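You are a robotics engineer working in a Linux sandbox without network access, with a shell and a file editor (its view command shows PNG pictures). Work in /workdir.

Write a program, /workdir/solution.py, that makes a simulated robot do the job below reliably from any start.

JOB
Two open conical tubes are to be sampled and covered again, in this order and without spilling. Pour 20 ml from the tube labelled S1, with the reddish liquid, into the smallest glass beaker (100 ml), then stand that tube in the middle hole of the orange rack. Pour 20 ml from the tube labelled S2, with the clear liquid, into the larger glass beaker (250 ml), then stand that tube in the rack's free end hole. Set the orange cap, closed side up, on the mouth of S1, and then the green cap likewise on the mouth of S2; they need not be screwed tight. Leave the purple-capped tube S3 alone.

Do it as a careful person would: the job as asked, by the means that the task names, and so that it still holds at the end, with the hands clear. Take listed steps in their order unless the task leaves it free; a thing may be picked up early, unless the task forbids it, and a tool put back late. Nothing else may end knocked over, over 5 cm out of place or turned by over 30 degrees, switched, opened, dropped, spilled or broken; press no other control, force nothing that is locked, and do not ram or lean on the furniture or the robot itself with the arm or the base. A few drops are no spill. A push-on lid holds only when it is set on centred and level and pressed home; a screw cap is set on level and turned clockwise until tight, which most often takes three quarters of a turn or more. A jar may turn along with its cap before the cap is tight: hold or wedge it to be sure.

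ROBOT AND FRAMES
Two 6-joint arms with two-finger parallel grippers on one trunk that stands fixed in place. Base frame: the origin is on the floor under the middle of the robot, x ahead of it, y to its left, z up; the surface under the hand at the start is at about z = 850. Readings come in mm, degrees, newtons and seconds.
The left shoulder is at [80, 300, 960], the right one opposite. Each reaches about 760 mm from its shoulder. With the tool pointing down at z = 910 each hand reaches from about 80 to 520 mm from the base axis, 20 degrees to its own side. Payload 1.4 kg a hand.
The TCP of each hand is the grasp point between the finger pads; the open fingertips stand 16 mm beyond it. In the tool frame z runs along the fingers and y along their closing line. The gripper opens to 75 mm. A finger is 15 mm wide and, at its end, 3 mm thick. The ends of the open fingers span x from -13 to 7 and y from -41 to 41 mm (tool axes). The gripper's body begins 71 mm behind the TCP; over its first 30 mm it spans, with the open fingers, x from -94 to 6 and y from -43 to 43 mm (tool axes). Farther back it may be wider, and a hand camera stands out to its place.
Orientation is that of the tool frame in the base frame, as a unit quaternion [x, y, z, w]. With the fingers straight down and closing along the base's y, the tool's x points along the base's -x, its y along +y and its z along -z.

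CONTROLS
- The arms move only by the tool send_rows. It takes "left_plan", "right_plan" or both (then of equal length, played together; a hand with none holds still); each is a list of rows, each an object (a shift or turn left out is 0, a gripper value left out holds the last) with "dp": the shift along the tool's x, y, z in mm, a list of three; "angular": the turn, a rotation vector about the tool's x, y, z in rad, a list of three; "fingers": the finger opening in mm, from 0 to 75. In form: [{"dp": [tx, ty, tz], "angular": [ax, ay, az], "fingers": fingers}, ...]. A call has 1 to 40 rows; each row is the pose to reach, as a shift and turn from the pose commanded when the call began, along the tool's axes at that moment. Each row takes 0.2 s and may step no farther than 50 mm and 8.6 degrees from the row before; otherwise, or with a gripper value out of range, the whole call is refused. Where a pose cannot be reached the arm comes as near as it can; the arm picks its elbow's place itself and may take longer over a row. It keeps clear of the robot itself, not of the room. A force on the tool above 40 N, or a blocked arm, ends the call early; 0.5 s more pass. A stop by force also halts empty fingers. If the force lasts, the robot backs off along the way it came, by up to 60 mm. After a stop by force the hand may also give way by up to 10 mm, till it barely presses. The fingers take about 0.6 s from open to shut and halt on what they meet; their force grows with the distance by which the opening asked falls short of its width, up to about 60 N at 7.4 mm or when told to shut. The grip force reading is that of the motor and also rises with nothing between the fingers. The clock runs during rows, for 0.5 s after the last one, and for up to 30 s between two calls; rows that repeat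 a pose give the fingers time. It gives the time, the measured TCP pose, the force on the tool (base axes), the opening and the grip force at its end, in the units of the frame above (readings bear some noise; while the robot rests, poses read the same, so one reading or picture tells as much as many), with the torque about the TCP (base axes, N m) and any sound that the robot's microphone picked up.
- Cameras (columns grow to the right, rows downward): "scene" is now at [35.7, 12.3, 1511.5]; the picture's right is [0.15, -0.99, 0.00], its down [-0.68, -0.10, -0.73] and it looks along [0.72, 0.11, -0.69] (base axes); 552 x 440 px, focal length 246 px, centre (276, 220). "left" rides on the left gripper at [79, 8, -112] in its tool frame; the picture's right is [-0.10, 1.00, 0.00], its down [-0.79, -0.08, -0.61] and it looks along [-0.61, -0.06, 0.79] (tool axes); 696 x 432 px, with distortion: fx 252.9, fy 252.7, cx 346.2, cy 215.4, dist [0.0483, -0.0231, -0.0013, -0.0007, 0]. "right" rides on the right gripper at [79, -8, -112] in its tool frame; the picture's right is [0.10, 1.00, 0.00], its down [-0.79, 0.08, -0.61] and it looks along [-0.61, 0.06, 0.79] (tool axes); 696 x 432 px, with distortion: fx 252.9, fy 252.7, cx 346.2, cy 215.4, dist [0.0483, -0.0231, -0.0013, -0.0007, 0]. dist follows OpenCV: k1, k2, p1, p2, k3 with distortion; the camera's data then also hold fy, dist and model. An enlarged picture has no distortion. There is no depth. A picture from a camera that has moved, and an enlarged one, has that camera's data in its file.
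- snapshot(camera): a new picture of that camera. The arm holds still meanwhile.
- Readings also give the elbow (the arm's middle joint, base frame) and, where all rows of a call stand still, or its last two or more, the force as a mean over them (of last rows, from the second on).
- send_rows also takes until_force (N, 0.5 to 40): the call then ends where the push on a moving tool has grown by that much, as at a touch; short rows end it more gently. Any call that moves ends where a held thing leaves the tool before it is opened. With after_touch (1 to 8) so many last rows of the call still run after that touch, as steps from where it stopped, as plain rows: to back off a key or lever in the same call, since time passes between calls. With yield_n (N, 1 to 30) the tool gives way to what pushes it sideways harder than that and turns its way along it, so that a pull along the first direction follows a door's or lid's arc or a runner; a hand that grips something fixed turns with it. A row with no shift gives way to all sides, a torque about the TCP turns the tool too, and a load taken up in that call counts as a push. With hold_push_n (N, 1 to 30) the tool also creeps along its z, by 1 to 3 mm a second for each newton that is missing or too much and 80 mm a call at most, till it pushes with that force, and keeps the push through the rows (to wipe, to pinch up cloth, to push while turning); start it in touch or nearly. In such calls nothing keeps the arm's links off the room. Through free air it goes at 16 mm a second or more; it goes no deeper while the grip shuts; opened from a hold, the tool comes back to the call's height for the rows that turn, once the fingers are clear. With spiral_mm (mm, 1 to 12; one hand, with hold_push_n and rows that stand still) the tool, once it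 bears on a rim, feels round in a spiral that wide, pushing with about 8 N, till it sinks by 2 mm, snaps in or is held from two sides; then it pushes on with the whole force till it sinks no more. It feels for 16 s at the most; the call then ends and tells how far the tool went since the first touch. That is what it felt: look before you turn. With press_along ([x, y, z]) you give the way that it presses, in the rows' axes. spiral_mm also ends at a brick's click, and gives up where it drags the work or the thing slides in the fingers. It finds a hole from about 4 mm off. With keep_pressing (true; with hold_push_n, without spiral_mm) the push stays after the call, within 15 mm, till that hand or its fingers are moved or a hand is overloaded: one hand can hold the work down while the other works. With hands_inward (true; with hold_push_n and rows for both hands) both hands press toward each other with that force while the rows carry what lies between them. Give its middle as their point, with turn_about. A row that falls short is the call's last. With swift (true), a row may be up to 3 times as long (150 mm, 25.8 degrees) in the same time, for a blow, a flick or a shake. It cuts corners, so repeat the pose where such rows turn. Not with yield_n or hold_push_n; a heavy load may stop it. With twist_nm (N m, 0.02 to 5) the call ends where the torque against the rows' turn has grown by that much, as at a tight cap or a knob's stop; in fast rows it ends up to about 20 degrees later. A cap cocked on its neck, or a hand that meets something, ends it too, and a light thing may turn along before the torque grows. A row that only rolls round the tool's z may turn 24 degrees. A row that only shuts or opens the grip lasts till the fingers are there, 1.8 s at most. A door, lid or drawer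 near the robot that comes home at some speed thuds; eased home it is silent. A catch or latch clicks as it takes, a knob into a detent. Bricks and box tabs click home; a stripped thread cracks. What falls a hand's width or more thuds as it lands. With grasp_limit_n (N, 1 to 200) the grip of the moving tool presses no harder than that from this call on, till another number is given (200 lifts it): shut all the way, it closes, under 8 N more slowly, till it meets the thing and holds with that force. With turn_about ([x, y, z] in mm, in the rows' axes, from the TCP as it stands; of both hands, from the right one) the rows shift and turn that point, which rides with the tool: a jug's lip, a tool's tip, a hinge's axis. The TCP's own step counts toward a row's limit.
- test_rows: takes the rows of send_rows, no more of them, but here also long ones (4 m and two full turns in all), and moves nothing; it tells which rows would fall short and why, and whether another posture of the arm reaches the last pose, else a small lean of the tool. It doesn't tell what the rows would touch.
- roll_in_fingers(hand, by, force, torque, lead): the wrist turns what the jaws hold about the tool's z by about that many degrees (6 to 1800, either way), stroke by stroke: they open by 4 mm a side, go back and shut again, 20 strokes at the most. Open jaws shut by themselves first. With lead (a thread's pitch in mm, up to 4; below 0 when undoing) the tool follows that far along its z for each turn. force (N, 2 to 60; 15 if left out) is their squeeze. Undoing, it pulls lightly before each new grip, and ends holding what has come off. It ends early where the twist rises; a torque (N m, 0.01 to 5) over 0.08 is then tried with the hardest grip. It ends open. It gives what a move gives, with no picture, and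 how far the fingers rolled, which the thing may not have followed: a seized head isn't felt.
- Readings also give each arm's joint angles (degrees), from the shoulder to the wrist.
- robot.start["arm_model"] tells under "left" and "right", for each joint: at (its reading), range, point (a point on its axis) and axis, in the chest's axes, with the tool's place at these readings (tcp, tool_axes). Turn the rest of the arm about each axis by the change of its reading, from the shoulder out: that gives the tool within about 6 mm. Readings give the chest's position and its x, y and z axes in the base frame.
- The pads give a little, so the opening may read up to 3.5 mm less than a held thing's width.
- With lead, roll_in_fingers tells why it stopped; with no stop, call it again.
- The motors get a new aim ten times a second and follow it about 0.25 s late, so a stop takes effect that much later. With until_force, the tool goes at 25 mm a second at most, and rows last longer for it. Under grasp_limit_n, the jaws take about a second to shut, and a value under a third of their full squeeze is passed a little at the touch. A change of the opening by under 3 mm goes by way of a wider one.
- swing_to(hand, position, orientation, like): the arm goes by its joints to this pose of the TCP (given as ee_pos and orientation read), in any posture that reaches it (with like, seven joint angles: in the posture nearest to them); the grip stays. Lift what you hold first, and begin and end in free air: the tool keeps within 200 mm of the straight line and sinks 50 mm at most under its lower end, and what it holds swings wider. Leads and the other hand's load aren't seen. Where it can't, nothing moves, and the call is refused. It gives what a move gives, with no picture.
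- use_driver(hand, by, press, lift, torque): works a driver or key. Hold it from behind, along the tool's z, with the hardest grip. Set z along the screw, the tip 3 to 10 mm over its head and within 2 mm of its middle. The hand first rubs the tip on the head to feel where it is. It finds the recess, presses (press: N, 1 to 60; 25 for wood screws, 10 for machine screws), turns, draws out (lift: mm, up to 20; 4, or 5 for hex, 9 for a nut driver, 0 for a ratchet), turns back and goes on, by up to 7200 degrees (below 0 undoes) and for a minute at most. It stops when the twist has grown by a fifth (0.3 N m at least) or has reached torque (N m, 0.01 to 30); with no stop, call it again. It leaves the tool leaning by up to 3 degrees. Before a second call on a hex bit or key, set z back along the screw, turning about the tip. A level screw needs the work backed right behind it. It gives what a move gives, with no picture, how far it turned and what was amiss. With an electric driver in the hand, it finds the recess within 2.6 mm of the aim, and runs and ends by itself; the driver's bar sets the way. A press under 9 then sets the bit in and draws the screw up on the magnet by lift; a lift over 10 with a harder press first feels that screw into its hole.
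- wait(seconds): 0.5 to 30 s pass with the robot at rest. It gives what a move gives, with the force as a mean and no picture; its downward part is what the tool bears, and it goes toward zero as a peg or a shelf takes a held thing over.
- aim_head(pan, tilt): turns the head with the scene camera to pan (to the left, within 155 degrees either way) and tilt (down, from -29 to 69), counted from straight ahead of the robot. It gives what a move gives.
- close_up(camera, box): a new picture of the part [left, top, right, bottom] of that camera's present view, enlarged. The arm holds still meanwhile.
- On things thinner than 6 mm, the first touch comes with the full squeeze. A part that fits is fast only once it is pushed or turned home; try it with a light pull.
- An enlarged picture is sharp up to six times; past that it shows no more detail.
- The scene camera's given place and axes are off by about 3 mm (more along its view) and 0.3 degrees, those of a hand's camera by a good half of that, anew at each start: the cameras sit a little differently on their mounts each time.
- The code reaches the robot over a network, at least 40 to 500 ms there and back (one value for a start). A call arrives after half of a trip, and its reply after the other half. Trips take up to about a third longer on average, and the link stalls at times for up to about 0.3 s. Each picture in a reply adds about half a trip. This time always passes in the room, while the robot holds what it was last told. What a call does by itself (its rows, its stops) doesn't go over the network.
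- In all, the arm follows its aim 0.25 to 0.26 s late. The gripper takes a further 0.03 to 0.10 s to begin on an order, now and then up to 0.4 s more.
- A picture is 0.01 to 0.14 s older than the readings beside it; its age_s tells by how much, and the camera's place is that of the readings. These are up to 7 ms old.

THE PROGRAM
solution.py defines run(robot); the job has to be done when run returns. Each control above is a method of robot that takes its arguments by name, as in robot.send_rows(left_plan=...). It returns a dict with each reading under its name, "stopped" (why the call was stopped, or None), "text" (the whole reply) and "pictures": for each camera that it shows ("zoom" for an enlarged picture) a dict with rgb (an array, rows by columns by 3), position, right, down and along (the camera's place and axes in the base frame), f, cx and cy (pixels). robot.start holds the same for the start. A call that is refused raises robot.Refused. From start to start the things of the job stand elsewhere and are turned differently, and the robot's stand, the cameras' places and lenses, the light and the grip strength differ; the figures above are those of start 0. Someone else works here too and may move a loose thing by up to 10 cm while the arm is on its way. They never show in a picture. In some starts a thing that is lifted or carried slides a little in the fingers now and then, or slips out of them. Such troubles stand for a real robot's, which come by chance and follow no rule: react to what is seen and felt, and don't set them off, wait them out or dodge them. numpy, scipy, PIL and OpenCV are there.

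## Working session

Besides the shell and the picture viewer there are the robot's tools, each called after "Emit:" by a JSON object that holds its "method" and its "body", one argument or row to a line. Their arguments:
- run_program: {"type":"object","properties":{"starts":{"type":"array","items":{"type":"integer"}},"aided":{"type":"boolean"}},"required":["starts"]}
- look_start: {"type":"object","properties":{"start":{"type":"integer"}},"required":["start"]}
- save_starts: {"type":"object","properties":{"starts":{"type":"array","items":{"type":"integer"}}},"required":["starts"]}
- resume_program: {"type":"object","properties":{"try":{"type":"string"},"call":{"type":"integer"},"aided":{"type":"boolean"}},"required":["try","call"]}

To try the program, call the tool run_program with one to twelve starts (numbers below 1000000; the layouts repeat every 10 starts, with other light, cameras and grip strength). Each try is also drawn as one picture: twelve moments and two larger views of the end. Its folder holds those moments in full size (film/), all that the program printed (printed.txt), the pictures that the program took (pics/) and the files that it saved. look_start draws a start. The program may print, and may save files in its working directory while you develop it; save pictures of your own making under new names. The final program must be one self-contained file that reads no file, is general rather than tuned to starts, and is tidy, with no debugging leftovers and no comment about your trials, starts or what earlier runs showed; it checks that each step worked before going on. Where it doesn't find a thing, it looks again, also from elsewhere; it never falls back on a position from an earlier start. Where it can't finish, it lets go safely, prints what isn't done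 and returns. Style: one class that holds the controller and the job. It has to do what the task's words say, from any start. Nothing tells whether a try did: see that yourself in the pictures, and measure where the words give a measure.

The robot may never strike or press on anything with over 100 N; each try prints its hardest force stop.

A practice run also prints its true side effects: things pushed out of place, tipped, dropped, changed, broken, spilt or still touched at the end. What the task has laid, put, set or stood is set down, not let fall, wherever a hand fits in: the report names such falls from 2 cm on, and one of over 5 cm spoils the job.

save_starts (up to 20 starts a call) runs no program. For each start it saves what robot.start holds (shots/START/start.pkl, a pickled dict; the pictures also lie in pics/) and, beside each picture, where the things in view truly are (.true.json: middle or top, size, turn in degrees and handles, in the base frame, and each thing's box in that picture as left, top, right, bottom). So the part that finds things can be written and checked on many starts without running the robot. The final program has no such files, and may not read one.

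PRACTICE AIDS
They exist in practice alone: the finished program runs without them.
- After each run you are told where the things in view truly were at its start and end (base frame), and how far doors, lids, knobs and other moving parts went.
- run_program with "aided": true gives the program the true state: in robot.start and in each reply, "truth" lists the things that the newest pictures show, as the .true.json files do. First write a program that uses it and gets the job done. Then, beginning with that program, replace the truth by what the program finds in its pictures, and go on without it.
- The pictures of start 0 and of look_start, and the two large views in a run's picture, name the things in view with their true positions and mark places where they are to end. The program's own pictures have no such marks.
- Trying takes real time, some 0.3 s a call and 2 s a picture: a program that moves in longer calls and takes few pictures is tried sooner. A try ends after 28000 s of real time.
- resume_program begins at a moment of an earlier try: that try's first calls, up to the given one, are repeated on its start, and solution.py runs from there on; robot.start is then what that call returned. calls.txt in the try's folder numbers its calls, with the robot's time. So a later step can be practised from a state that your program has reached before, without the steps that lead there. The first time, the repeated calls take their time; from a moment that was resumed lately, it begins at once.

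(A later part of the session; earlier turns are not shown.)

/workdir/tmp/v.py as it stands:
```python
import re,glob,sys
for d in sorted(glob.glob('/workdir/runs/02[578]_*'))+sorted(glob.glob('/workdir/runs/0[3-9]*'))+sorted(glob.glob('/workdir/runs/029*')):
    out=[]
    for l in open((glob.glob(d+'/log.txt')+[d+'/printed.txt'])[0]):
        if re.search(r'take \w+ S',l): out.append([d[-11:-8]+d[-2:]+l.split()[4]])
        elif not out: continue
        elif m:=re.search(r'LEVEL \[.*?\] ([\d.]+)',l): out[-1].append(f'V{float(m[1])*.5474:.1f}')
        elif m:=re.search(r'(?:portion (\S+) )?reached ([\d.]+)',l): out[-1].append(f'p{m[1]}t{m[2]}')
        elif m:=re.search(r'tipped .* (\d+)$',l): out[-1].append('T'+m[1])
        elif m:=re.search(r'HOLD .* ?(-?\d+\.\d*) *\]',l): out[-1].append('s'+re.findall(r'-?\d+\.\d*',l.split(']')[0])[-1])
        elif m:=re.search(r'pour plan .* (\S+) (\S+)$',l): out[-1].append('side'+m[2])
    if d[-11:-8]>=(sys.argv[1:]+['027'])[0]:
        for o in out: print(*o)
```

Emit:
{"method": "run_program", "body": {
  "starts": [84,90,91,92,93,94,95,96,97,98,99]
}}

```text
start 84: the program ran to its end; ended at 801 s after 388 calls; force stops 0; side effects: none; picture: runs/039_start84/film.png
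truly, at the start (base frame, mm): sample tube middle [563.0, -251.0, 906.0], turned -30.0 degrees; beaker middle [461.0, -235.0, 886.0], turned 64.0 degrees; tube rack hole 3 top [380.0, -50.0, 854.0], turned -90.0 degrees; sample tube middle [496.0, 83.0, 906.0], turned -119.0 degrees; beaker middle [542.0, -28.0, 898.0], turned -7.0 degrees; tube rack hole 1 top [380.0, 34.0, 854.0], turned -90.0 degrees; tube cap middle [410.0, 130.0, 856.0], turned -90.0 degrees; tube cap middle [430.0, 200.0, 856.0], turned -90.0 degrees; sample tube middle [380.0, -134.0, 910.0], turned -90.0 degrees; tube cap middle [380.0, -134.0, 964.0], turned -90.0 degrees; tube rack middle [380.0, -50.0, 877.0], turned -90.0 degrees; tip drawer middle [525.0, 450.0, 716.0], slid to 0.0 (shut 0.0, open 380.0); pipette stand middle [690.0, 450.0, 959.0], turned -90.0 degrees; hand pipette middle [690.0, 450.0, 985.0], turned -90.0 degrees; pipette plunger middle [690.0, 450.0, 1096.0], slid to -0.0 (shut 0.0, open 14.0); sponge middle [700.0, -290.0, 866.0]
truly, at the end (base frame, mm): sample tube middle [384.0, -51.0, 910.0], turned -24.0 degrees; beaker middle [461.0, -235.0, 886.0], turned 64.0 degrees; tube rack hole 3 top [384.0, -52.0, 854.0], turned -91.0 degrees; sample tube middle [386.0, 31.0, 910.0], turned -143.0 degrees; beaker middle [542.0, -28.0, 898.0], turned -7.0 degrees; tube rack hole 1 top [386.0, 32.0, 854.0], turned -91.0 degrees; tube cap middle [384.0, -51.0, 968.0], turned -69.0 degrees; tube cap middle [386.0, 31.0, 968.0], turned -116.0 degrees; tube cap middle [382.0, -136.0, 964.0], turned -91.0 degrees; sample tube middle [382.0, -136.0, 910.0], turned -91.0 degrees; lab cleaner bottle trigger middle [693.0, -395.0, 1030.0], turned to -0.0 degrees (shut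 0.0, open 20.0); tube rack middle [384.0, -52.0, 877.0], turned -91.0 degrees; pipette plunger middle [690.0, 450.0, 1096.0], slid to -0.0 (shut 0.0, open 14.0); hand pipette middle [690.0, 450.0, 985.0], turned -90.0 degrees; lab cleaner bottle middle [720.0, -410.0, 962.0], turned -30.0 degrees; pipette stand middle [690.0, 450.0, 959.0], turned -90.0 degrees
truly, parts that move: tip drawer slides from 0 (shut) to 380 (open) mm: 0 at the start, 0 to 0 on the way, 0 at the end; pipette plunger slides from 0 (shut) to 14 (open) mm: -0 at the start, -0 to -0 on the way, -0 at the end; lab cleaner bottle trigger turns from 0 (shut) to 20 (open) degrees: -0 at the start, -0 to -0 on the way, -0 at the end; dial turns from 0 (shut) to 355 (open) degrees: 0 at the start, 0 to 0 on the way, 0 at the end; heater switch turns from 0 (shut) to 24 (open) degrees: -0 at the start, -0 to -0 on the way, -0 at the end
20.4 ml of S1 are in the small beaker.
19.3 ml of S2 are in the large beaker.
Both tubes are sampled, in the rack and covered.

start 90: the program ran to its end; ended at 696 s after 433 calls; force stops 0; side effects: none; picture: runs/039_start90/film.png
truly, at the start (base frame, mm): sample tube middle [608.0, -211.0, 906.0], turned -131.0 degrees; beaker middle [658.0, -113.0, 886.0], turned 34.0 degrees; tube rack hole 3 top [430.0, -50.0, 854.0], turned -90.0 degrees; sample tube middle [548.0, 138.0, 906.0], turned -178.0 degrees; beaker middle [541.0, 11.0, 898.0], turned -131.0 degrees; tube rack hole 1 top [430.0, 34.0, 854.0], turned -90.0 degrees; tube cap middle [460.0, 130.0, 856.0], turned -90.0 degrees; tube cap middle [480.0, 200.0, 856.0], turned -90.0 degrees; sample tube middle [430.0, -134.0, 910.0], turned -90.0 degrees; tube cap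 middle [430.0, -134.0, 964.0], turned -90.0 degrees; tube rack middle [430.0, -50.0, 877.0], turned -90.0 degrees; tip drawer middle [575.0, 450.0, 716.0], slid to 0.0 (shut 0.0, open 380.0); sponge middle [750.0, -290.0, 866.0]; lab cleaner bottle trigger middle [743.0, -395.0, 1030.0], turned to -0.0 degrees (shut 0.0, open 20.0); pipette stand middle [740.0, 450.0, 959.0], turned -90.0 degrees; hand pipette middle [740.0, 450.0, 985.0], turned -90.0 degrees
truly, at the end (base frame, mm): sample tube middle [433.0, -52.0, 910.0], turned -124.0 degrees; beaker middle [658.0, -113.0, 886.0], turned 34.0 degrees; tube rack hole 3 top [434.0, -53.0, 854.0], turned -91.0 degrees; sample tube middle [435.0, 32.0, 910.0], turned 169.0 degrees; beaker middle [541.0, 11.0, 898.0], turned -131.0 degrees; tube rack hole 1 top [436.0, 31.0, 854.0], turned -91.0 degrees; tube cap middle [433.0, -52.0, 968.0], turned -69.0 degrees; tube cap middle [435.0, 32.0, 968.0], turned -113.0 degrees; tube cap middle [432.0, -137.0, 964.0], turned -91.0 degrees; sample tube middle [432.0, -137.0, 910.0], turned -91.0 degrees; tube rack middle [434.0, -53.0, 877.0], turned -91.0 degrees; lab cleaner bottle trigger middle [743.0, -395.0, 1030.0], turned to -0.0 degrees (shut 0.0, open 20.0); pipette plunger middle [740.0, 450.0, 1096.0], slid to -0.0 (shut 0.0, open 14.0); hand pipette middle [740.0, 450.0, 985.0], turned -90.0 degrees; tip drawer middle [575.0, 450.0, 716.0], slid to 0.0 (shut 0.0, open 380.0); pipette stand middle [740.0, 450.0, 959.0], turned -90.0 degrees
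truly, parts that move: tip drawer slides from 0 (shut) to 380 (open) mm: 0 at the start, 0 to 0 on the way, 0 at the end; lab cleaner bottle trigger turns from 0 (shut) to 20 (open) degrees: -0 at the start, -0 to -0 on the way, -0 at the end; dial turns from 0 (shut) to 355 (open) degrees: 0 at the start, 0 to 0 on the way, 0 at the end; pipette plunger slides from 0 (shut) to 14 (open) mm: -0 at the start, -0 to -0 on the way, -0 at the end; heater dial turns from 0 (shut) to 140 (open) degrees: 0 at the start, 0 to 0 on the way, 0 at the end; vortex speed dial turns from 0 (shut) to 120 (open) degrees: 0 at the start, 0 to 0 on the way, 0 at the end; vortex switch turns from 0 (shut) to 24 (open) degrees: -0 at the start, -0 to -0 on the way, -0 at the end; tube drawer slides from 0 (shut) to 380 (open) mm: 0 at the start, 0 to 0 on the way, 0 at the end
20.3 ml of S1 are in the small beaker.
TROUBLE the tube slides in the fingers
Once more, since the tube slides in the fingers.
19.3 ml of S2 are in the large beaker.
Both tubes are sampled, in the rack and covered.

start 91: the program ran to its end; ended at 953 s after 456 calls; force stops 0; side effects: none; picture: runs/039_start91/film.png
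truly, at the start (base frame, mm): sample tube middle [504.0, -146.0, 906.0], turned -13.0 degrees; beaker middle [588.0, -86.0, 886.0], turned -41.0 degrees; tube rack hole 3 top [430.0, 0.0, 854.0], turned -90.0 degrees; sample tube middle [623.0, 158.0, 906.0], turned 54.0 degrees; beaker middle [555.0, 37.0, 898.0], turned 23.0 degrees; tube rack hole 1 top [430.0, 84.0, 854.0], turned -90.0 degrees; tube cap middle [460.0, 180.0, 856.0], turned -90.0 degrees; tube cap middle [480.0, 250.0, 856.0], turned -90.0 degrees; sample tube middle [430.0, -84.0, 910.0], turned -90.0 degrees; tube cap middle [430.0, -84.0, 964.0], turned -90.0 degrees; tube rack middle [430.0, 0.0, 877.0], turned -90.0 degrees; tip drawer middle [575.0, 500.0, 716.0], slid to 0.0 (shut 0.0, open 380.0); sponge middle [750.0, -240.0, 866.0]; lab cleaner bottle trigger middle [743.0, -345.0, 1030.0], turned to -0.0 degrees (shut 0.0, open 20.0); lab cleaner bottle middle [770.0, -360.0, 962.0], turned -30.0 degrees; pipette stand middle [740.0, 500.0, 959.0], turned -90.0 degrees
truly, at the end (base frame, mm): sample tube middle [432.0, 0.0, 910.0], turned -86.0 degrees; beaker middle [588.0, -86.0, 886.0], turned -41.0 degrees; tube rack hole 3 top [433.0, -1.0, 854.0], turned -92.0 degrees; sample tube middle [435.0, 82.0, 910.0], turned 46.0 degrees; beaker middle [555.0, 37.0, 898.0], turned 23.0 degrees; tube rack hole 1 top [436.0, 83.0, 854.0], turned -92.0 degrees; tube cap middle [432.0, 0.0, 968.0], turned -61.0 degrees; tube cap middle [435.0, 82.0, 968.0], turned -112.0 degrees; tube cap middle [431.0, -85.0, 964.0], turned -92.0 degrees; sample tube middle [431.0, -85.0, 910.0], turned -92.0 degrees; tube rack middle [433.0, -1.0, 877.0], turned -92.0 degrees; lab cleaner bottle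 trigger middle [743.0, -345.0, 1030.0], turned to -0.0 degrees (shut 0.0, open 20.0); pipette plunger middle [740.0, 500.0, 1096.0], slid to -0.0 (shut 0.0, open 14.0); hand pipette middle [740.0, 500.0, 985.0], turned -90.0 degrees; tip drawer middle [575.0, 500.0, 716.0], slid to 0.0 (shut 0.0, open 380.0)
truly, parts that move: tip drawer slides from 0 (shut) to 380 (open) mm: 0 at the start, 0 to 0 on the way, 0 at the end; lab cleaner bottle trigger turns from 0 (shut) to 20 (open) degrees: -0 at the start, -0 to -0 on the way, -0 at the end; dial turns from 0 (shut) to 355 (open) degrees: 0 at the start, 0 to 0 on the way, 0 at the end; pipette plunger slides from 0 (shut) to 14 (open) mm: -0 at the start, -0 to -0 on the way, -0 at the end; vortex switch turns from 0 (shut) to 24 (open) degrees: -0 at the start, -0 to -0 on the way, -0 at the end; vortex speed dial turns from 0 (shut) to 120 (open) degrees: 0 at the start, 0 to 0 on the way, 0 at the end; heater switch turns from 0 (shut) to 24 (open) degrees: -0 at the start, -0 to -0 on the way, -0 at the end; tube drawer slides from 0 (shut) to 380 (open) mm: 0 at the start, 0 to 0 on the way, 0 at the end
19.8 ml of S1 are in the small beaker.
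TROUBLE the tube slides in the fingers
Once more, since the tube slides in the fingers.
19.2 ml of S2 are in the large beaker.
Both tubes are sampled, in the rack and covered.

start 92: the program did not end by itself; ended at 452 s after 281 calls; force stops 0; side effects: sample/cap is still touched; picture: runs/039_start92/film.png
truly, at the start (base frame, mm): sample tube middle [599.0, -274.0, 906.0], turned -150.0 degrees; beaker middle [618.0, -115.0, 886.0], turned 157.0 degrees; sample tube middle [463.0, 99.0, 906.0], turned 27.0 degrees; beaker middle [489.0, 10.0, 898.0], turned -69.0 degrees; tube rack hole 1 top [380.0, 34.0, 854.0], turned -90.0 degrees; tube cap middle [410.0, 130.0, 856.0], turned -90.0 degrees; tube cap middle [430.0, 200.0, 856.0], turned -90.0 degrees; sample tube middle [380.0, -134.0, 910.0], turned -90.0 degrees; tube cap middle [380.0, -134.0, 964.0], turned -90.0 degrees; tube rack middle [380.0, -50.0, 877.0], turned -90.0 degrees; tip drawer middle [525.0, 450.0, 716.0], slid to 0.0 (shut 0.0, open 380.0); sponge middle [700.0, -290.0, 866.0]; pipette stand middle [690.0, 450.0, 959.0], turned -90.0 degrees; lab cleaner bottle trigger middle [693.0, -395.0, 1030.0], turned to -0.0 degrees (shut 0.0, open 20.0); lab cleaner bottle middle [720.0, -410.0, 962.0], turned -30.0 degrees; hand pipette middle [690.0, 450.0, 985.0], turned -90.0 degrees
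truly, at the end (base frame, mm): sample tube middle [381.0, -51.0, 910.0], turned -131.0 degrees; beaker middle [618.0, -115.0, 886.0], turned 157.0 degrees; tube rack hole 3 top [381.0, -50.0, 854.0], turned -90.0 degrees; sample tube middle [383.0, 34.0, 910.0], turned 31.0 degrees; beaker middle [489.0, 10.0, 898.0], turned -69.0 degrees; tube rack hole 1 top [381.0, 34.0, 854.0], turned -90.0 degrees; tube cap middle [405.0, 130.0, 1001.0], turned -90.0 degrees; tube cap middle [430.0, 200.0, 856.0], turned -90.0 degrees; tube cap middle [380.0, -134.0, 964.0], turned -90.0 degrees; tube rack middle [381.0, -50.0, 877.0], turned -90.0 degrees; sample tube middle [380.0, -134.0, 910.0], turned -90.0 degrees; lab cleaner bottle trigger middle [693.0, -395.0, 1030.0], turned to -0.0 degrees (shut 0.0, open 20.0); sponge middle [700.0, -290.0, 866.0]; lab cleaner bottle middle [720.0, -410.0, 962.0], turned -30.0 degrees; hand pipette middle [690.0, 450.0, 985.0], turned -90.0 degrees; pipette plunger middle [690.0, 450.0, 1096.0], slid to -0.0 (shut 0.0, open 14.0)
truly, parts that move: tip drawer slides from 0 (shut) to 380 (open) mm: 0 at the start, 0 to 0 on the way, 0 at the end; lab cleaner bottle trigger turns from 0 (shut) to 20 (open) degrees: -0 at the start, -0 to -0 on the way, -0 at the end; dial turns from 0 (shut) to 355 (open) degrees: 0 at the start, 0 to 0 on the way, 0 at the end; pipette plunger slides from 0 (shut) to 14 (open) mm: -0 at the start, -0 to -0 on the way, -0 at the end; balance switch turns from 0 (shut) to 24 (open) degrees: -0 at the start, -0 to -0 on the way, -0 at the end; heater switch turns from 0 (shut) to 24 (open) degrees: -0 at the start, -0 to -0 on the way, -0 at the end; heater dial turns from 0 (shut) to 140 (open) degrees: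 0 at the start, 0 to 0 on the way, 0 at the end; vortex speed dial turns from 0 (shut) to 120 (open) degrees: 0 at the start, 0 to 0 on the way, 0 at the end
20.2 ml of S1 are in the small beaker.
20.0 ml of S2 are in the large beaker.

start 93: the program ran to its end; ended at 685 s after 390 calls; force stops 0; side effects: none; picture: runs/039_start93/film.png
truly, at the start (base frame, mm): sample tube middle [509.0, -277.0, 906.0], turned 148.0 degrees; beaker middle [666.0, -135.0, 886.0], turned 155.0 degrees; tube rack hole 3 top [430.0, -50.0, 854.0], turned -90.0 degrees; sample tube middle [594.0, 124.0, 906.0], turned 96.0 degrees; beaker middle [563.0, 28.0, 898.0], turned 140.0 degrees; tube rack hole 1 top [430.0, 34.0, 854.0], turned -90.0 degrees; tube cap middle [460.0, 130.0, 856.0], turned -90.0 degrees; tube cap middle [480.0, 200.0, 856.0], turned -90.0 degrees; sample tube middle [430.0, -134.0, 910.0], turned -90.0 degrees; tube cap middle [430.0, -134.0, 964.0], turned -90.0 degrees; tube rack middle [430.0, -50.0, 877.0], turned -90.0 degrees; tip drawer middle [575.0, 450.0, 716.0], slid to 0.0 (shut 0.0, open 380.0); pipette stand middle [740.0, 450.0, 959.0], turned -90.0 degrees; hand pipette middle [740.0, 450.0, 985.0], turned -90.0 degrees; tube drawer middle [571.0, 450.0, 539.0], slid to 0.0 (shut 0.0, open 380.0); sponge middle [750.0, -290.0, 866.0]
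truly, at the end (base frame, mm): sample tube middle [434.0, -50.0, 910.0], turned 165.0 degrees; beaker middle [666.0, -135.0, 886.0], turned 155.0 degrees; tube rack hole 3 top [435.0, -52.0, 854.0], turned -91.0 degrees; sample tube middle [436.0, 34.0, 910.0], turned 106.0 degrees; beaker middle [563.0, 28.0, 898.0], turned 140.0 degrees; tube rack hole 1 top [436.0, 32.0, 854.0], turned -91.0 degrees; tube cap middle [434.0, -50.0, 968.0], turned -69.0 degrees; tube cap middle [436.0, 34.0, 968.0], turned -112.0 degrees; tube cap middle [433.0, -136.0, 964.0], turned -91.0 degrees; sample tube middle [433.0, -136.0, 910.0], turned -91.0 degrees; tube rack middle [435.0, -52.0, 877.0], turned -91.0 degrees; lab cleaner bottle trigger middle [743.0, -395.0, 1030.0], turned to -0.0 degrees (shut 0.0, open 20.0); pipette plunger middle [740.0, 450.0, 1096.0], slid to -0.0 (shut 0.0, open 14.0); hand pipette middle [740.0, 450.0, 985.0], turned -90.0 degrees; tip drawer middle [575.0, 450.0, 716.0], slid to 0.0 (shut 0.0, open 380.0); pipette stand middle [740.0, 450.0, 959.0], turned -90.0 degrees
truly, parts that move: tip drawer slides from 0 (shut) to 380 (open) mm: 0 at the start, 0 to 0 on the way, 0 at the end; tube drawer slides from 0 (shut) to 380 (open) mm: 0 at the start, 0 to 0 on the way, 0 at the end; lab cleaner bottle trigger turns from 0 (shut) to 20 (open) degrees: -0 at the start, -0 to -0 on the way, -0 at the end; pipette plunger slides from 0 (shut) to 14 (open) mm: -0 at the start, -0 to -0 on the way, -0 at the end; dial turns from 0 (shut) to 355 (open) degrees: 0 at the start, 0 to 0 on the way, 0 at the end; heater switch turns from 0 (shut) to 24 (open) degrees: -0 at the start, -0 to -0 on the way, -0 at the end; heater dial turns from 0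 (shut) to 140 (open) degrees: 0 at the start, 0 to 0 on the way, 0 at the end; vortex speed dial turns from 0 (shut) to 120 (open) degrees: 0 at the start, 0 to 0 on the way, 0 at the end
19.9 ml of S1 are in the small beaker.
21.3 ml of S2 are in the large beaker.
Both tubes are sampled, in the rack and covered.

start 94: the program ran to its end; ended at 704 s after 411 calls; force stops 0; side effects: none; picture: runs/039_start94/film.png
truly, at the start (base frame, mm): sample tube middle [563.0, -251.0, 906.0], turned -30.0 degrees; beaker middle [461.0, -235.0, 886.0], turned 64.0 degrees; tube rack hole 3 top [380.0, -50.0, 854.0], turned -90.0 degrees; sample tube middle [496.0, 83.0, 906.0], turned -119.0 degrees; beaker middle [542.0, -28.0, 898.0], turned -7.0 degrees; tube rack hole 1 top [380.0, 34.0, 854.0], turned -90.0 degrees; tube cap middle [410.0, 130.0, 856.0], turned -90.0 degrees; tube cap middle [430.0, 200.0, 856.0], turned -90.0 degrees; sample tube middle [380.0, -134.0, 910.0], turned -90.0 degrees; tube cap middle [380.0, -134.0, 964.0], turned -90.0 degrees; tube rack middle [380.0, -50.0, 877.0], turned -90.0 degrees; tip drawer middle [525.0, 450.0, 716.0], slid to 0.0 (shut 0.0, open 380.0); pipette stand middle [690.0, 450.0, 959.0], turned -90.0 degrees; hand pipette middle [690.0, 450.0, 985.0], turned -90.0 degrees; sponge middle [700.0, -290.0, 866.0]; tube drawer middle [521.0, 450.0, 539.0], slid to 0.0 (shut 0.0, open 380.0)
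truly, at the end (base frame, mm): sample tube middle [386.0, -51.0, 910.0], turned -15.0 degrees; beaker middle [461.0, -235.0, 886.0], turned 64.0 degrees; tube rack hole 3 top [385.0, -52.0, 854.0], turned -92.0 degrees; sample tube middle [386.0, 33.0, 910.0], turned -145.0 degrees; beaker middle [542.0, -28.0, 898.0], turned -7.0 degrees; tube rack hole 1 top [387.0, 32.0, 854.0], turned -92.0 degrees; tube cap middle [386.0, -51.0, 968.0], turned -68.0 degrees; tube cap middle [386.0, 33.0, 968.0], turned -118.0 degrees; tube cap middle [382.0, -136.0, 964.0], turned -92.0 degrees; sample tube middle [382.0, -136.0, 910.0], turned -92.0 degrees; tube rack middle [385.0, -52.0, 877.0], turned -92.0 degrees; lab cleaner bottle trigger middle [693.0, -395.0, 1030.0], turned to -0.0 degrees (shut 0.0, open 20.0); pipette plunger middle [690.0, 450.0, 1096.0], slid to -0.0 (shut 0.0, open 14.0); hand pipette middle [690.0, 450.0, 985.0], turned -90.0 degrees; pipette stand middle [690.0, 450.0, 959.0], turned -90.0 degrees; tip drawer middle [525.0, 450.0, 716.0], slid to 0.0 (shut 0.0, open 380.0)
truly, parts that move: tip drawer slides from 0 (shut) to 380 (open) mm: 0 at the start, 0 to 0 on the way, 0 at the end; tube drawer slides from 0 (shut) to 380 (open) mm: 0 at the start, 0 to 0 on the way, 0 at the end; lab cleaner bottle trigger turns from 0 (shut) to 20 (open) degrees: -0 at the start, -0 to -0 on the way, -0 at the end; dial turns from 0 (shut) to 355 (open) degrees: 0 at the start, 0 to 0 on the way, 0 at the end; pipette plunger slides from 0 (shut) to 14 (open) mm: -0 at the start, -0 to -0 on the way, -0 at the end; vortex speed dial turns from 0 (shut) to 120 (open) degrees: 0 at the start, 0 to 0 on the way, 0 at the end; heater switch turns from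 0 (shut) to 24 (open) degrees: -0 at the start, -0 to -0 on the way, -0 at the end
19.0 ml of S1 are in the small beaker.
19.5 ml of S2 are in the large beaker.
Both tubes are sampled, in the rack and covered.

start 95: the program ran to its end; ended at 606 s after 358 calls; force stops 0; side effects: none; picture: runs/039_start95/film.png
truly, at the start (base frame, mm): sample tube middle [488.0, -225.0, 906.0], turned 49.0 degrees; beaker middle [651.0, -93.0, 886.0], turned 39.0 degrees; tube rack hole 3 top [430.0, 50.0, 854.0], turned -90.0 degrees; sample tube middle [642.0, 151.0, 906.0], turned -173.0 degrees; beaker middle [546.0, 86.0, 898.0], turned 39.0 degrees; tube rack hole 1 top [430.0, 134.0, 854.0], turned -90.0 degrees; tube cap middle [460.0, 230.0, 856.0], turned -90.0 degrees; tube cap middle [480.0, 300.0, 856.0], turned -90.0 degrees; tube rack middle [430.0, 50.0, 877.0], turned -90.0 degrees; sample tube middle [430.0, -34.0, 910.0], turned -90.0 degrees; tube cap middle [430.0, -34.0, 964.0], turned -90.0 degrees; tip drawer middle [575.0, 550.0, 716.0], slid to 0.0 (shut 0.0, open 380.0); pipette stand middle [740.0, 550.0, 959.0], turned -90.0 degrees; hand pipette middle [740.0, 550.0, 985.0], turned -90.0 degrees
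truly, at the end (base frame, mm): sample tube middle [433.0, 49.0, 910.0], turned 51.0 degrees; beaker middle [651.0, -93.0, 886.0], turned 39.0 degrees; tube rack hole 3 top [434.0, 47.0, 854.0], turned -91.0 degrees; sample tube middle [434.0, 131.0, 910.0], turned -154.0 degrees; beaker middle [546.0, 86.0, 898.0], turned 39.0 degrees; tube rack hole 1 top [436.0, 131.0, 854.0], turned -91.0 degrees; tube cap middle [433.0, 49.0, 968.0], turned -59.0 degrees; tube cap middle [434.0, 131.0, 968.0], turned -114.0 degrees; tube cap middle [432.0, -37.0, 964.0], turned -91.0 degrees; sample tube middle [432.0, -37.0, 910.0], turned -91.0 degrees; tube rack middle [434.0, 47.0, 877.0], turned -91.0 degrees; lab cleaner bottle trigger middle [743.0, -295.0, 1030.0], turned to -0.0 degrees (shut 0.0, open 20.0); lab cleaner bottle middle [770.0, -310.0, 962.0], turned -30.0 degrees; pipette plunger middle [740.0, 550.0, 1096.0], slid to -0.0 (shut 0.0, open 14.0); hand pipette middle [740.0, 550.0, 985.0], turned -90.0 degrees
truly, parts that move: tip drawer slides from 0 (shut) to 380 (open) mm: 0 at the start, 0 to 0 on the way, 0 at the end; pipette plunger slides from 0 (shut) to 14 (open) mm: -0 at the start, -0 to -0 on the way, -0 at the end; lab cleaner bottle trigger turns from 0 (shut) to 20 (open) degrees: -0 at the start, -0 to -0 on the way, -0 at the end; dial turns from 0 (shut) to 355 (open) degrees: 0 at the start, 0 to 0 on the way, 0 at the end; heater dial turns from 0 (shut) to 140 (open) degrees: 0 at the start, 0 to 0 on the way, 0 at the end; vortex switch turns from 0 (shut) to 24 (open) degrees: -0 at the start, -0 to -0 on the way, -0 at the end; vortex speed dial turns from 0 (shut) to 120 (open) degrees: 0 at the start, 0 to 0 on the way, 0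 at the end; heater switch turns from 0 (shut) to 24 (open) degrees: -0 at the start, -0 to -0 on the way, -0 at the end
18.9 ml of S1 are in the small beaker.
20.6 ml of S2 are in the large beaker.
Both tubes are sampled, in the rack and covered.

start 96: the program ran to its end; ended at 945 s after 465 calls; force stops 0; side effects: none; picture: runs/039_start96/film.png
truly, at the start (base frame, mm): sample tube middle [483.0, -123.0, 906.0], turned -26.0 degrees; beaker middle [631.0, -116.0, 886.0], turned -65.0 degrees; tube rack hole 3 top [430.0, 50.0, 854.0], turned -90.0 degrees; sample tube middle [530.0, 113.0, 906.0], turned 170.0 degrees; beaker middle [658.0, 185.0, 898.0], turned 34.0 degrees; tube rack hole 1 top [430.0, 134.0, 854.0], turned -90.0 degrees; tube cap middle [460.0, 230.0, 856.0], turned -90.0 degrees; tube cap middle [480.0, 300.0, 856.0], turned -90.0 degrees; tube rack middle [430.0, 50.0, 877.0], turned -90.0 degrees; sample tube middle [430.0, -34.0, 910.0], turned -90.0 degrees; tube cap middle [430.0, -34.0, 964.0], turned -90.0 degrees; tip drawer middle [575.0, 550.0, 716.0], slid to 0.0 (shut 0.0, open 380.0); sponge middle [750.0, -190.0, 866.0]; lab cleaner bottle trigger middle [743.0, -295.0, 1030.0], turned to -0.0 degrees (shut 0.0, open 20.0); lab cleaner bottle middle [770.0, -310.0, 962.0], turned -30.0 degrees; pipette stand middle [740.0, 550.0, 959.0], turned -90.0 degrees
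truly, at the end (base frame, mm): sample tube middle [434.0, 52.0, 910.0], turned -18.0 degrees; beaker middle [631.0, -116.0, 886.0], turned -65.0 degrees; tube rack hole 3 top [434.0, 50.0, 854.0], turned -91.0 degrees; sample tube middle [437.0, 134.0, 910.0], turned -168.0 degrees; beaker middle [658.0, 185.0, 898.0], turned 35.0 degrees; tube rack hole 1 top [435.0, 134.0, 854.0], turned -91.0 degrees; tube cap middle [434.0, 52.0, 968.0], turned -59.0 degrees; tube cap middle [437.0, 134.0, 968.0], turned -114.0 degrees; tube cap middle [433.0, -34.0, 964.0], turned -91.0 degrees; sample tube middle [433.0, -34.0, 910.0], turned -91.0 degrees; tube rack middle [434.0, 50.0, 877.0], turned -91.0 degrees; lab cleaner bottle trigger middle [743.0, -295.0, 1030.0], turned to -0.0 degrees (shut 0.0, open 20.0); pipette plunger middle [740.0, 550.0, 1096.0], slid to -0.0 (shut 0.0, open 14.0); hand pipette middle [740.0, 550.0, 985.0], turned -90.0 degrees; lab cleaner bottle middle [770.0, -310.0, 962.0], turned -30.0 degrees
truly, parts that move: tip drawer slides from 0 (shut) to 380 (open) mm: 0 at the start, 0 to 0 on the way, 0 at the end; lab cleaner bottle trigger turns from 0 (shut) to 20 (open) degrees: -0 at the start, -0 to -0 on the way, -0 at the end; dial turns from 0 (shut) to 355 (open) degrees: 0 at the start, 0 to 0 on the way, 0 at the end; pipette plunger slides from 0 (shut) to 14 (open) mm: -0 at the start, -0 to -0 on the way, -0 at the end; heater switch turns from 0 (shut) to 24 (open) degrees: -0 at the start, -0 to -0 on the way, -0 at the end; vortex switch turns from 0 (shut) to 24 (open) degrees: -0 at the start, -0 to -0 on the way, -0 at the end; vortex speed dial turns from 0 (shut) to 120 (open) degrees: 0 at the start, 0 to 0 on the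 way, 0 at the end; tube drawer slides from 0 (shut) to 380 (open) mm: 0 at the start, 0 to 0 on the way, 0 at the end
19.1 ml of S1 are in the small beaker.
TROUBLE the tube slides in the fingers
Once more, since the tube slides in the fingers.
19.9 ml of S2 are in the large beaker.
Both tubes are sampled, in the rack and covered.

start 97: the program ran to its end; ended at 668 s after 383 calls; force stops 0; side effects: none; picture: runs/039_start97/film.png
truly, at the start (base frame, mm): sample tube middle [531.0, -212.0, 906.0], turned 173.0 degrees; beaker middle [589.0, -108.0, 886.0], turned -177.0 degrees; tube rack hole 3 top [430.0, 0.0, 854.0], turned -90.0 degrees; sample tube middle [541.0, 204.0, 906.0], turned -24.0 degrees; beaker middle [651.0, 91.0, 898.0], turned -77.0 degrees; tube rack hole 1 top [430.0, 84.0, 854.0], turned -90.0 degrees; tube cap middle [460.0, 180.0, 856.0], turned -90.0 degrees; tube cap middle [480.0, 250.0, 856.0], turned -90.0 degrees; sample tube middle [430.0, -84.0, 910.0], turned -90.0 degrees; tube cap middle [430.0, -84.0, 964.0], turned -90.0 degrees; tube rack middle [430.0, 0.0, 877.0], turned -90.0 degrees; tip drawer middle [575.0, 500.0, 716.0], slid to 0.0 (shut 0.0, open 380.0); sponge middle [750.0, -240.0, 866.0]; lab cleaner bottle trigger middle [743.0, -345.0, 1030.0], turned to -0.0 degrees (shut 0.0, open 20.0); lab cleaner bottle middle [770.0, -360.0, 962.0], turned -30.0 degrees; pipette stand middle [740.0, 500.0, 959.0], turned -90.0 degrees
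truly, at the end (base frame, mm): sample tube middle [435.0, 2.0, 910.0], turned -171.0 degrees; beaker middle [589.0, -108.0, 886.0], turned -177.0 degrees; tube rack hole 3 top [436.0, 0.0, 854.0], turned -92.0 degrees; sample tube middle [438.0, 83.0, 910.0], turned -43.0 degrees; beaker middle [651.0, 91.0, 898.0], turned -77.0 degrees; tube rack hole 1 top [438.0, 84.0, 854.0], turned -92.0 degrees; tube cap middle [435.0, 2.0, 968.0], turned -60.0 degrees; tube cap middle [438.0, 83.0, 968.0], turned -113.0 degrees; tube cap middle [433.0, -84.0, 964.0], turned -92.0 degrees; sample tube middle [433.0, -84.0, 910.0], turned -92.0 degrees; tube rack middle [436.0, 0.0, 877.0], turned -92.0 degrees; lab cleaner bottle trigger middle [743.0, -345.0, 1030.0], turned to -0.0 degrees (shut 0.0, open 20.0); pipette plunger middle [740.0, 500.0, 1096.0], slid to -0.0 (shut 0.0, open 14.0); hand pipette middle [740.0, 500.0, 985.0], turned -90.0 degrees; tip drawer middle [575.0, 500.0, 716.0], slid to 0.0 (shut 0.0, open 380.0)
truly, parts that move: tip drawer slides from 0 (shut) to 380 (open) mm: 0 at the start, 0 to 0 on the way, 0 at the end; lab cleaner bottle trigger turns from 0 (shut) to 20 (open) degrees: -0 at the start, -0 to -0 on the way, -0 at the end; dial turns from 0 (shut) to 355 (open) degrees: 0 at the start, 0 to 0 on the way, 0 at the end; pipette plunger slides from 0 (shut) to 14 (open) mm: -0 at the start, -0 to -0 on the way, -0 at the end; heater dial turns from 0 (shut) to 140 (open) degrees: 0 at the start, 0 to 0 on the way, 0 at the end; vortex switch turns from 0 (shut) to 24 (open) degrees: -0 at the start, -0 to -0 on the way, -0 at the end; vortex speed dial turns from 0 (shut) to 120 (open) degrees: 0 at the start, 0 to 0 on the way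, 0 at the end; heater switch turns from 0 (shut) to 24 (open) degrees: -0 at the start, -0 to -0 on the way, -0 at the end
20.3 ml of S1 are in the small beaker.
19.2 ml of S2 are in the large beaker.
Both tubes are sampled, in the rack and covered.

start 98: the program ran to its end; ended at 712 s after 375 calls; force stops 0; side effects: none; picture: runs/039_start98/film.png
truly, at the start (base frame, mm): sample tube middle [606.0, -105.0, 906.0], turned -58.0 degrees; beaker middle [518.0, -110.0, 886.0], turned 108.0 degrees; tube rack hole 3 top [430.0, 50.0, 854.0], turned -90.0 degrees; sample tube middle [545.0, 182.0, 906.0], turned 98.0 degrees; beaker middle [537.0, 71.0, 898.0], turned 24.0 degrees; tube rack hole 1 top [430.0, 134.0, 854.0], turned -90.0 degrees; tube cap middle [460.0, 230.0, 856.0], turned -90.0 degrees; tube cap middle [480.0, 300.0, 856.0], turned -90.0 degrees; tube rack middle [430.0, 50.0, 877.0], turned -90.0 degrees; sample tube middle [430.0, -34.0, 910.0], turned -90.0 degrees; tube cap middle [430.0, -34.0, 964.0], turned -90.0 degrees; tip drawer middle [575.0, 550.0, 716.0], slid to 0.0 (shut 0.0, open 380.0); sponge middle [750.0, -190.0, 866.0]; lab cleaner bottle trigger middle [743.0, -295.0, 1030.0], turned to -0.0 degrees (shut 0.0, open 20.0); lab cleaner bottle middle [770.0, -310.0, 962.0], turned -30.0 degrees; pipette stand middle [740.0, 550.0, 959.0], turned -90.0 degrees
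truly, at the end (base frame, mm): sample tube middle [436.0, 53.0, 910.0], turned -55.0 degrees; beaker middle [518.0, -110.0, 886.0], turned 108.0 degrees; tube rack hole 3 top [436.0, 52.0, 854.0], turned -91.0 degrees; sample tube middle [437.0, 136.0, 910.0], turned 86.0 degrees; beaker middle [537.0, 71.0, 898.0], turned 24.0 degrees; tube rack hole 1 top [438.0, 136.0, 854.0], turned -91.0 degrees; tube cap middle [436.0, 53.0, 968.0], turned -57.0 degrees; tube cap middle [437.0, 136.0, 968.0], turned -115.0 degrees; tube cap middle [434.0, -32.0, 964.0], turned -91.0 degrees; tube rack middle [436.0, 52.0, 877.0], turned -91.0 degrees; sample tube middle [434.0, -32.0, 910.0], turned -91.0 degrees; lab cleaner bottle trigger middle [743.0, -295.0, 1030.0], turned to -0.0 degrees (shut 0.0, open 20.0); lab cleaner bottle middle [770.0, -310.0, 962.0], turned -30.0 degrees; pipette plunger middle [740.0, 550.0, 1096.0], slid to -0.0 (shut 0.0, open 14.0); hand pipette middle [740.0, 550.0, 985.0], turned -90.0 degrees
truly, parts that move: tip drawer slides from 0 (shut) to 380 (open) mm: 0 at the start, 0 to 0 on the way, 0 at the end; lab cleaner bottle trigger turns from 0 (shut) to 20 (open) degrees: -0 at the start, -0 to -0 on the way, -0 at the end; dial turns from 0 (shut) to 355 (open) degrees: 0 at the start, 0 to 0 on the way, 0 at the end; pipette plunger slides from 0 (shut) to 14 (open) mm: -0 at the start, -0 to -0 on the way, -0 at the end; vortex speed dial turns from 0 (shut) to 120 (open) degrees: 0 at the start, 0 to 0 on the way, 0 at the end; vortex switch turns from 0 (shut) to 24 (open) degrees: -0 at the start, -0 to -0 on the way, -0 at the end; heater switch turns from 0 (shut) to 24 (open) degrees: -0 at the start, -0 to -0 on the way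, -0 at the end; tube drawer slides from 0 (shut) to 380 (open) mm: 0 at the start, 0 to 0 on the way, 0 at the end
21.3 ml of S1 are in the small beaker.
19.2 ml of S2 are in the large beaker.
Both tubes are sampled, in the rack and covered.

start 99: the program ran to its end; ended at 965 s after 454 calls; force stops 0; side effects: none; picture: runs/039_start99/film.png
truly, at the start (base frame, mm): sample tube middle [525.0, -283.0, 906.0], turned 69.0 degrees; beaker middle [481.0, -207.0, 886.0], turned -80.0 degrees; tube rack hole 3 top [430.0, 0.0, 854.0], turned -90.0 degrees; sample tube middle [636.0, 156.0, 906.0], turned 80.0 degrees; beaker middle [588.0, 59.0, 898.0], turned 151.0 degrees; tube rack hole 1 top [430.0, 84.0, 854.0], turned -90.0 degrees; tube cap middle [460.0, 180.0, 856.0], turned -90.0 degrees; tube cap middle [480.0, 250.0, 856.0], turned -90.0 degrees; tube rack middle [430.0, 0.0, 877.0], turned -90.0 degrees; tip drawer middle [575.0, 500.0, 716.0], slid to 0.0 (shut 0.0, open 380.0); sample tube middle [430.0, -84.0, 910.0], turned -90.0 degrees; tube cap middle [430.0, -84.0, 964.0], turned -90.0 degrees; pipette stand middle [740.0, 500.0, 959.0], turned -90.0 degrees; hand pipette middle [740.0, 500.0, 985.0], turned -90.0 degrees; tube drawer middle [571.0, 500.0, 539.0], slid to 0.0 (shut 0.0, open 380.0); pipette plunger middle [740.0, 500.0, 1096.0], slid to -0.0 (shut 0.0, open 14.0)
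truly, at the end (base frame, mm): sample tube middle [436.0, 0.0, 910.0], turned 17.0 degrees; beaker middle [481.0, -207.0, 886.0], turned -80.0 degrees; tube rack hole 3 top [435.0, -1.0, 854.0], turned -91.0 degrees; sample tube middle [437.0, 84.0, 910.0], turned 89.0 degrees; beaker middle [588.0, 59.0, 898.0], turned 151.0 degrees; tube rack hole 1 top [437.0, 83.0, 854.0], turned -91.0 degrees; tube cap middle [436.0, 0.0, 968.0], turned -64.0 degrees; tube cap middle [437.0, 84.0, 968.0], turned -114.0 degrees; tube cap middle [432.0, -85.0, 964.0], turned -91.0 degrees; sample tube middle [432.0, -85.0, 910.0], turned -91.0 degrees; lab cleaner bottle trigger middle [743.0, -345.0, 1030.0], turned to -0.0 degrees (shut 0.0, open 20.0); tube rack middle [435.0, -1.0, 877.0], turned -91.0 degrees; pipette plunger middle [740.0, 500.0, 1096.0], slid to -0.0 (shut 0.0, open 14.0); hand pipette middle [740.0, 500.0, 985.0], turned -90.0 degrees; tip drawer middle [575.0, 500.0, 716.0], slid to 0.0 (shut 0.0, open 380.0); lab cleaner bottle middle [770.0, -360.0, 962.0], turned -30.0 degrees
truly, parts that move: tip drawer slides from 0 (shut) to 380 (open) mm: 0 at the start, 0 to 0 on the way, 0 at the end; tube drawer slides from 0 (shut) to 380 (open) mm: 0 at the start, 0 to 0 on the way, 0 at the end; pipette plunger slides from 0 (shut) to 14 (open) mm: -0 at the start, -0 to -0 on the way, -0 at the end; lab cleaner bottle trigger turns from 0 (shut) to 20 (open) degrees: -0 at the start, -0 to -0 on the way, -0 at the end; dial turns from 0 (shut) to 355 (open) degrees: 0 at the start, 0 to 0 on the way, 0 at the end; vortex switch turns from 0 (shut) to 24 (open) degrees: -0 at the start, -0 to -0 on the way, -0 at the end; vortex speed dial turns from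 0 (shut) to 120 (open) degrees: 0 at the start, 0 to 0 on the way, 0 at the end; heater switch turns from 0 (shut) to 24 (open) degrees: -0 at the start, -0 to -0 on the way, -0 at the end
20.6 ml of S1 are in the small beaker.
24.8 ml of S2 are in the large beaker.
Both tubes are sampled, in the rack and covered.
```

```bash
cd /workdir; ls -la runs/039_start92 | head -20; tail -4 runs/039_start92/log.txt | cut -c1-150; tail -3 runs/039_start92/calls.txt; tail -5 runs/039_start92/printed.txt; df -h /workdir /tmp | cat; free -g; cat /sys/fs/cgroup/memory.max /sys/fs/cgroup/memory.events 2>/dev/null; du -sh runs
```

```text
total 66116
drwxr-xr-x  4 agent agent     4096 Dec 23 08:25 .
drwxr-xr-x 95 agent agent     4096 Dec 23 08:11 ..
-rw-r--r--  1 agent agent     5857 Jan  1  1970 calls.txt
drwxr-xr-x  2 agent agent     4096 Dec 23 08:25 film
-rw-r--r--  1 agent agent  1428073 Jan  1  1970 film.png
-rw-r--r--  1 agent agent 34884487 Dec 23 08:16 job_157.pkl
-rw-r--r--  1 agent agent 31258821 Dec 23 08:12 job_56.pkl
-rw-r--r--  1 agent agent     2321 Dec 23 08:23 log.txt
drwxr-xr-x  2 agent agent    12288 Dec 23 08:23 pics
-rw-r--r--  1 agent agent       78 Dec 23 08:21 printed.txt
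-rw-r--r--  1 agent agent    82173 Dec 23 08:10 solution.py
434 270 spot l orange cap 0.81 d [-3.4 -3.6 -2.3]
438 273 spot l orange cap 0.82 d [-0.4 -2.2  0.9]
439 275 spot l orange cap 0.80 d [ 0.3 -0.5  0.4]
452 281 take left orange cap True 34.4 13.8
279 446.0 s send_rows
280 448.1 s send_rows
281 451.7 s send_rows
20.2 ml of S1 are in the small beaker.
20.0 ml of S2 are in the large beaker.
Filesystem      Size  Used Avail Use% Mounted on
/dev/vda        252G   13G   69G  16% /
/dev/vda        252G   13G   69G  16% /
               total        used        free      shared  buff/cache   available
Mem:               3           0           2           0           1           3
Swap:              0           0           0
11G	runs
```

```bash
cd /workdir && python3 tmp/v.py 039; grep -n -A26 "take left S2" runs/039_start99/log.txt | cut -c1-140
```

```text
03984S1 s-1.2 V36.6 side-48 p14.0t81.3 s-1.2 V22.3 p4.1t83.1 s-0.7 V16.2
03984S2 s-0.1 V41.5 side48 p14.0t78.8 s-4.7 V31.6 side48 p7.1t80.2 s-4.6 V24.0 p1.8t81.1 s-4.6 V22.7 p0.8t81.5 s-4.6 V22.2
03990S1 s-3.5 V36.3 side-48 p14.0t81.0 s-3.7 V20.5 p2.9t82.3 s-7.8 V18.3 side-48 p1.4t82.6 s-10.3 V16.0
03990S1
03990S2 s-1.8 V41.0 side-48 p14.0t79.4 s-1.5 V27.0 p4.2t81.3 s-1.3 V23.9 p2.0t82.2 s-1.3 V21.7
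03991S1 s0.8 V36.3 side48 p14.0t81.0 s0.5 V25.8 p6.6t83.4 s-0.8 V20.5 side48 p2.9t84.3 s-0.9 V17.9 p1.1t84.7 s-0.9 V16.5
03991S2 s-3. V41.4 side48 p14.0t79.1 s-8. V25.8 side48 p3.1t80.5 s-9.6 V23.3 side-56
03991S2 s-0.3 V24.5 side-56 p2.2t81.5 s-0.3 V24.0 p1.8t82.3 s-3.9 V22.2
03992S1 s0.1 V36.3 side-64 p14.0t81.0 s-0. V26.2 p6.9t84.1 s-0.1 V16.2
03992S2 s0.3 V41.4 side-56 p14.0t79.3 s-0.5 V29.5 p5.6t81.4 s-0.6 V23.4 p1.4t82.0 s-4.2 V21.5
03993S1 s-3. V36.2 side-48 p14.0t80.8 s-3. V21.1 p3.4t82.3 s-3.1 V19.7 p2.4t83.3 s-3.2 V16.4
03993S2 s0.2 V41.0 side-64 p14.0t79.5 s-1.9 V28.5 p5.2t80.8 s-2.1 V23.6 side-56 p1.8t81.6 s-2.1 V23.2 p1.5t82.5 s-1.2 V19.7
03994S1 s-0.8 V36.5 side-48 p14.0t81.3 s-0.7 V19.9 p2.5t82.4 s-8.1 V19.9 side-48 p2.5t82.4 s-9.5 V19.3 p2.0t82.5 s-9.6 V17.4
03994S2 s0.2 V41.3 side-56 p14.0t79.1 s-0.1 V27.6 p4.5t81.0 s-3.8 V25.7 side48 p3.1t81.3 s-3.7 V23.1 p1.3t81.8 s-5.5 V21.7
03995S1 s-1. V36.1 side-56 p14.0t81.1 s-1.4 V20.8 p3.3t82.5 s-1.5 V17.2
03995S2 s-0.1 V41.4 side48 p14.0t79.0 s-0.6 V28.7 p5.1t80.6 s-0.7 V24.5 p2.1t81.5 s-0.8 V20.9
03996S1 s-1.2 V36.3 side-48 p14.0t81.2 s-3.9 V19.3 side-48 p2.1t82.1 s-3.7 V17.2
03996S2 s-1.4 V41.3 side48 p14.0t79.0 s-0.1 V25.6 side-56 p3.0t81.1 s-3.3 V24.8 side48 p2.4t81.3 s-7.5 V25.1 side56
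03996S2 s-1.5 V25.0 side48 p2.5t81.4 s-1.1 V21.5
03997S1 s0.4 V36.3 side-56 p14.0t81.1 s-0. V25.6 p6.5t83.4 s-0.2 V19.0 p1.9t84.3 s-0.3 V16.1
03997S2 s-0.1 V41.2 side-56 p14.0t79.1 s-0.7 V29.5 p5.8t81.3 s-1.1 V26.9 p4.0t82.8 s-1.3 V22.0
03998S1 s-1.9 V36.3 side48 p14.0t81.5 s-1.6 V23.9 p5.3t83.8 s-1.3 V19.3 p2.0t84.6 s-1.1 V15.1
03998S2 s-0.4 V41.3 side-48 p14.0t79.5 s-0.4 V27.7 p4.5t81.4 s-0.5 V24.0 p1.9t82.2 s-0.4 V22.2
03999S1 s-1.3 V36.0 side56 p14.0t81.3 s-3.1 V23.8 p5.5t83.3 s-3.1 V19.2 p2.2t84.3 s-3.1 V17.3 side48 side48 p0.9t84.7 s-3.2 V15.4
03999S2 s-0.2 V41.2 side-56 p14.0t79.2 s-0.5 V28.5 p5.1t81.0 s-1.9 V26.4 p3.7t81.9 s-1.7 V22.8 p1.1t82.4 s-5.6 V22.7 side48 p1.0t82.4 s-4.7 V16.5
33:419 193 take left S2 True 27.7 53.2
34-430 195 HOLD 0.75 [ 0.5 -0.1 -1.4 -0.2] swing 0.82
35-430 LEVEL [181, 184] 75.3 0.66 75.9 74.5
36-434 pour plan 15 [588.6  59.1 983.5] -24 -56
37-463 POUR 79.4 portion 14.0 reached 79.2
38-478 215 HOLD 0.77 [ 0.4 -0.6 -1.3 -0.5] swing 0.82
39-478 LEVEL [215, 217] 52.0 0.53 52.1 51.8
40-505 POUR 81.2 portion 5.1 reached 81.0
41-520 229 HOLD 0.76 [ 0.5 -0.7 -1.6 -1.9] swing 0.80
42-520 LEVEL [229, 231] 48.3 0.63 48.3 48.3
43-541 POUR 81.9 portion 3.7 reached 81.9
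44-556 241 HOLD 0.78 [ 0.4 -0.8 -1.4 -1.7] swing 0.81
45-556 LEVEL [241, 243] 41.6 0.69 41.7 41.4
46-576 POUR 82.4 portion 1.1 reached 82.4
47-591 253 HOLD 0.76 [ 3.5 -0.8 -1.9 -5.6] swing 0.82
48-591 LEVEL [253, 255] 41.4 0.55 41.3 40.4
49-595 pour plan 10 [588.6  59.2 995.5] -24 48
50-620 POUR 82.4 portion 1.0 reached 82.4
51-636 271 HOLD 0.79 [ 3.  -0.9  2.2 -4.7] swing 0.84
52-636 LEVEL [271, 273] 30.1 0.68 30.2 30.0
53-650   284 S2 0.66 d [ 0.3 -0.2  0.4 -0.7  1.8] lean 9.6 miss [-1.5 -0.2 29. ]
54-662   293 S2 0.71 d [-1.3 -0.3  0.  -0.2 -0.9] lean 7.7 miss [-0.9  2.   5.2]
55-672   301 S2 0.71 d [0.1 0.  0.1 0.  0.1] lean 8.0 miss [-2.   1.4  5.9]
56-688 LOWER True 0.6 [-0.4, -0.8, 2.5]
57-724 INSPECT S2 True [  1.8  -0.4 -10.7] 1.1
58-724 pick plan orange cap [461.2 180.9 850. ] 19 left 64
59-735 330 spot l orange cap 0.79 d [-1.9 -3.1 -1.9]
```

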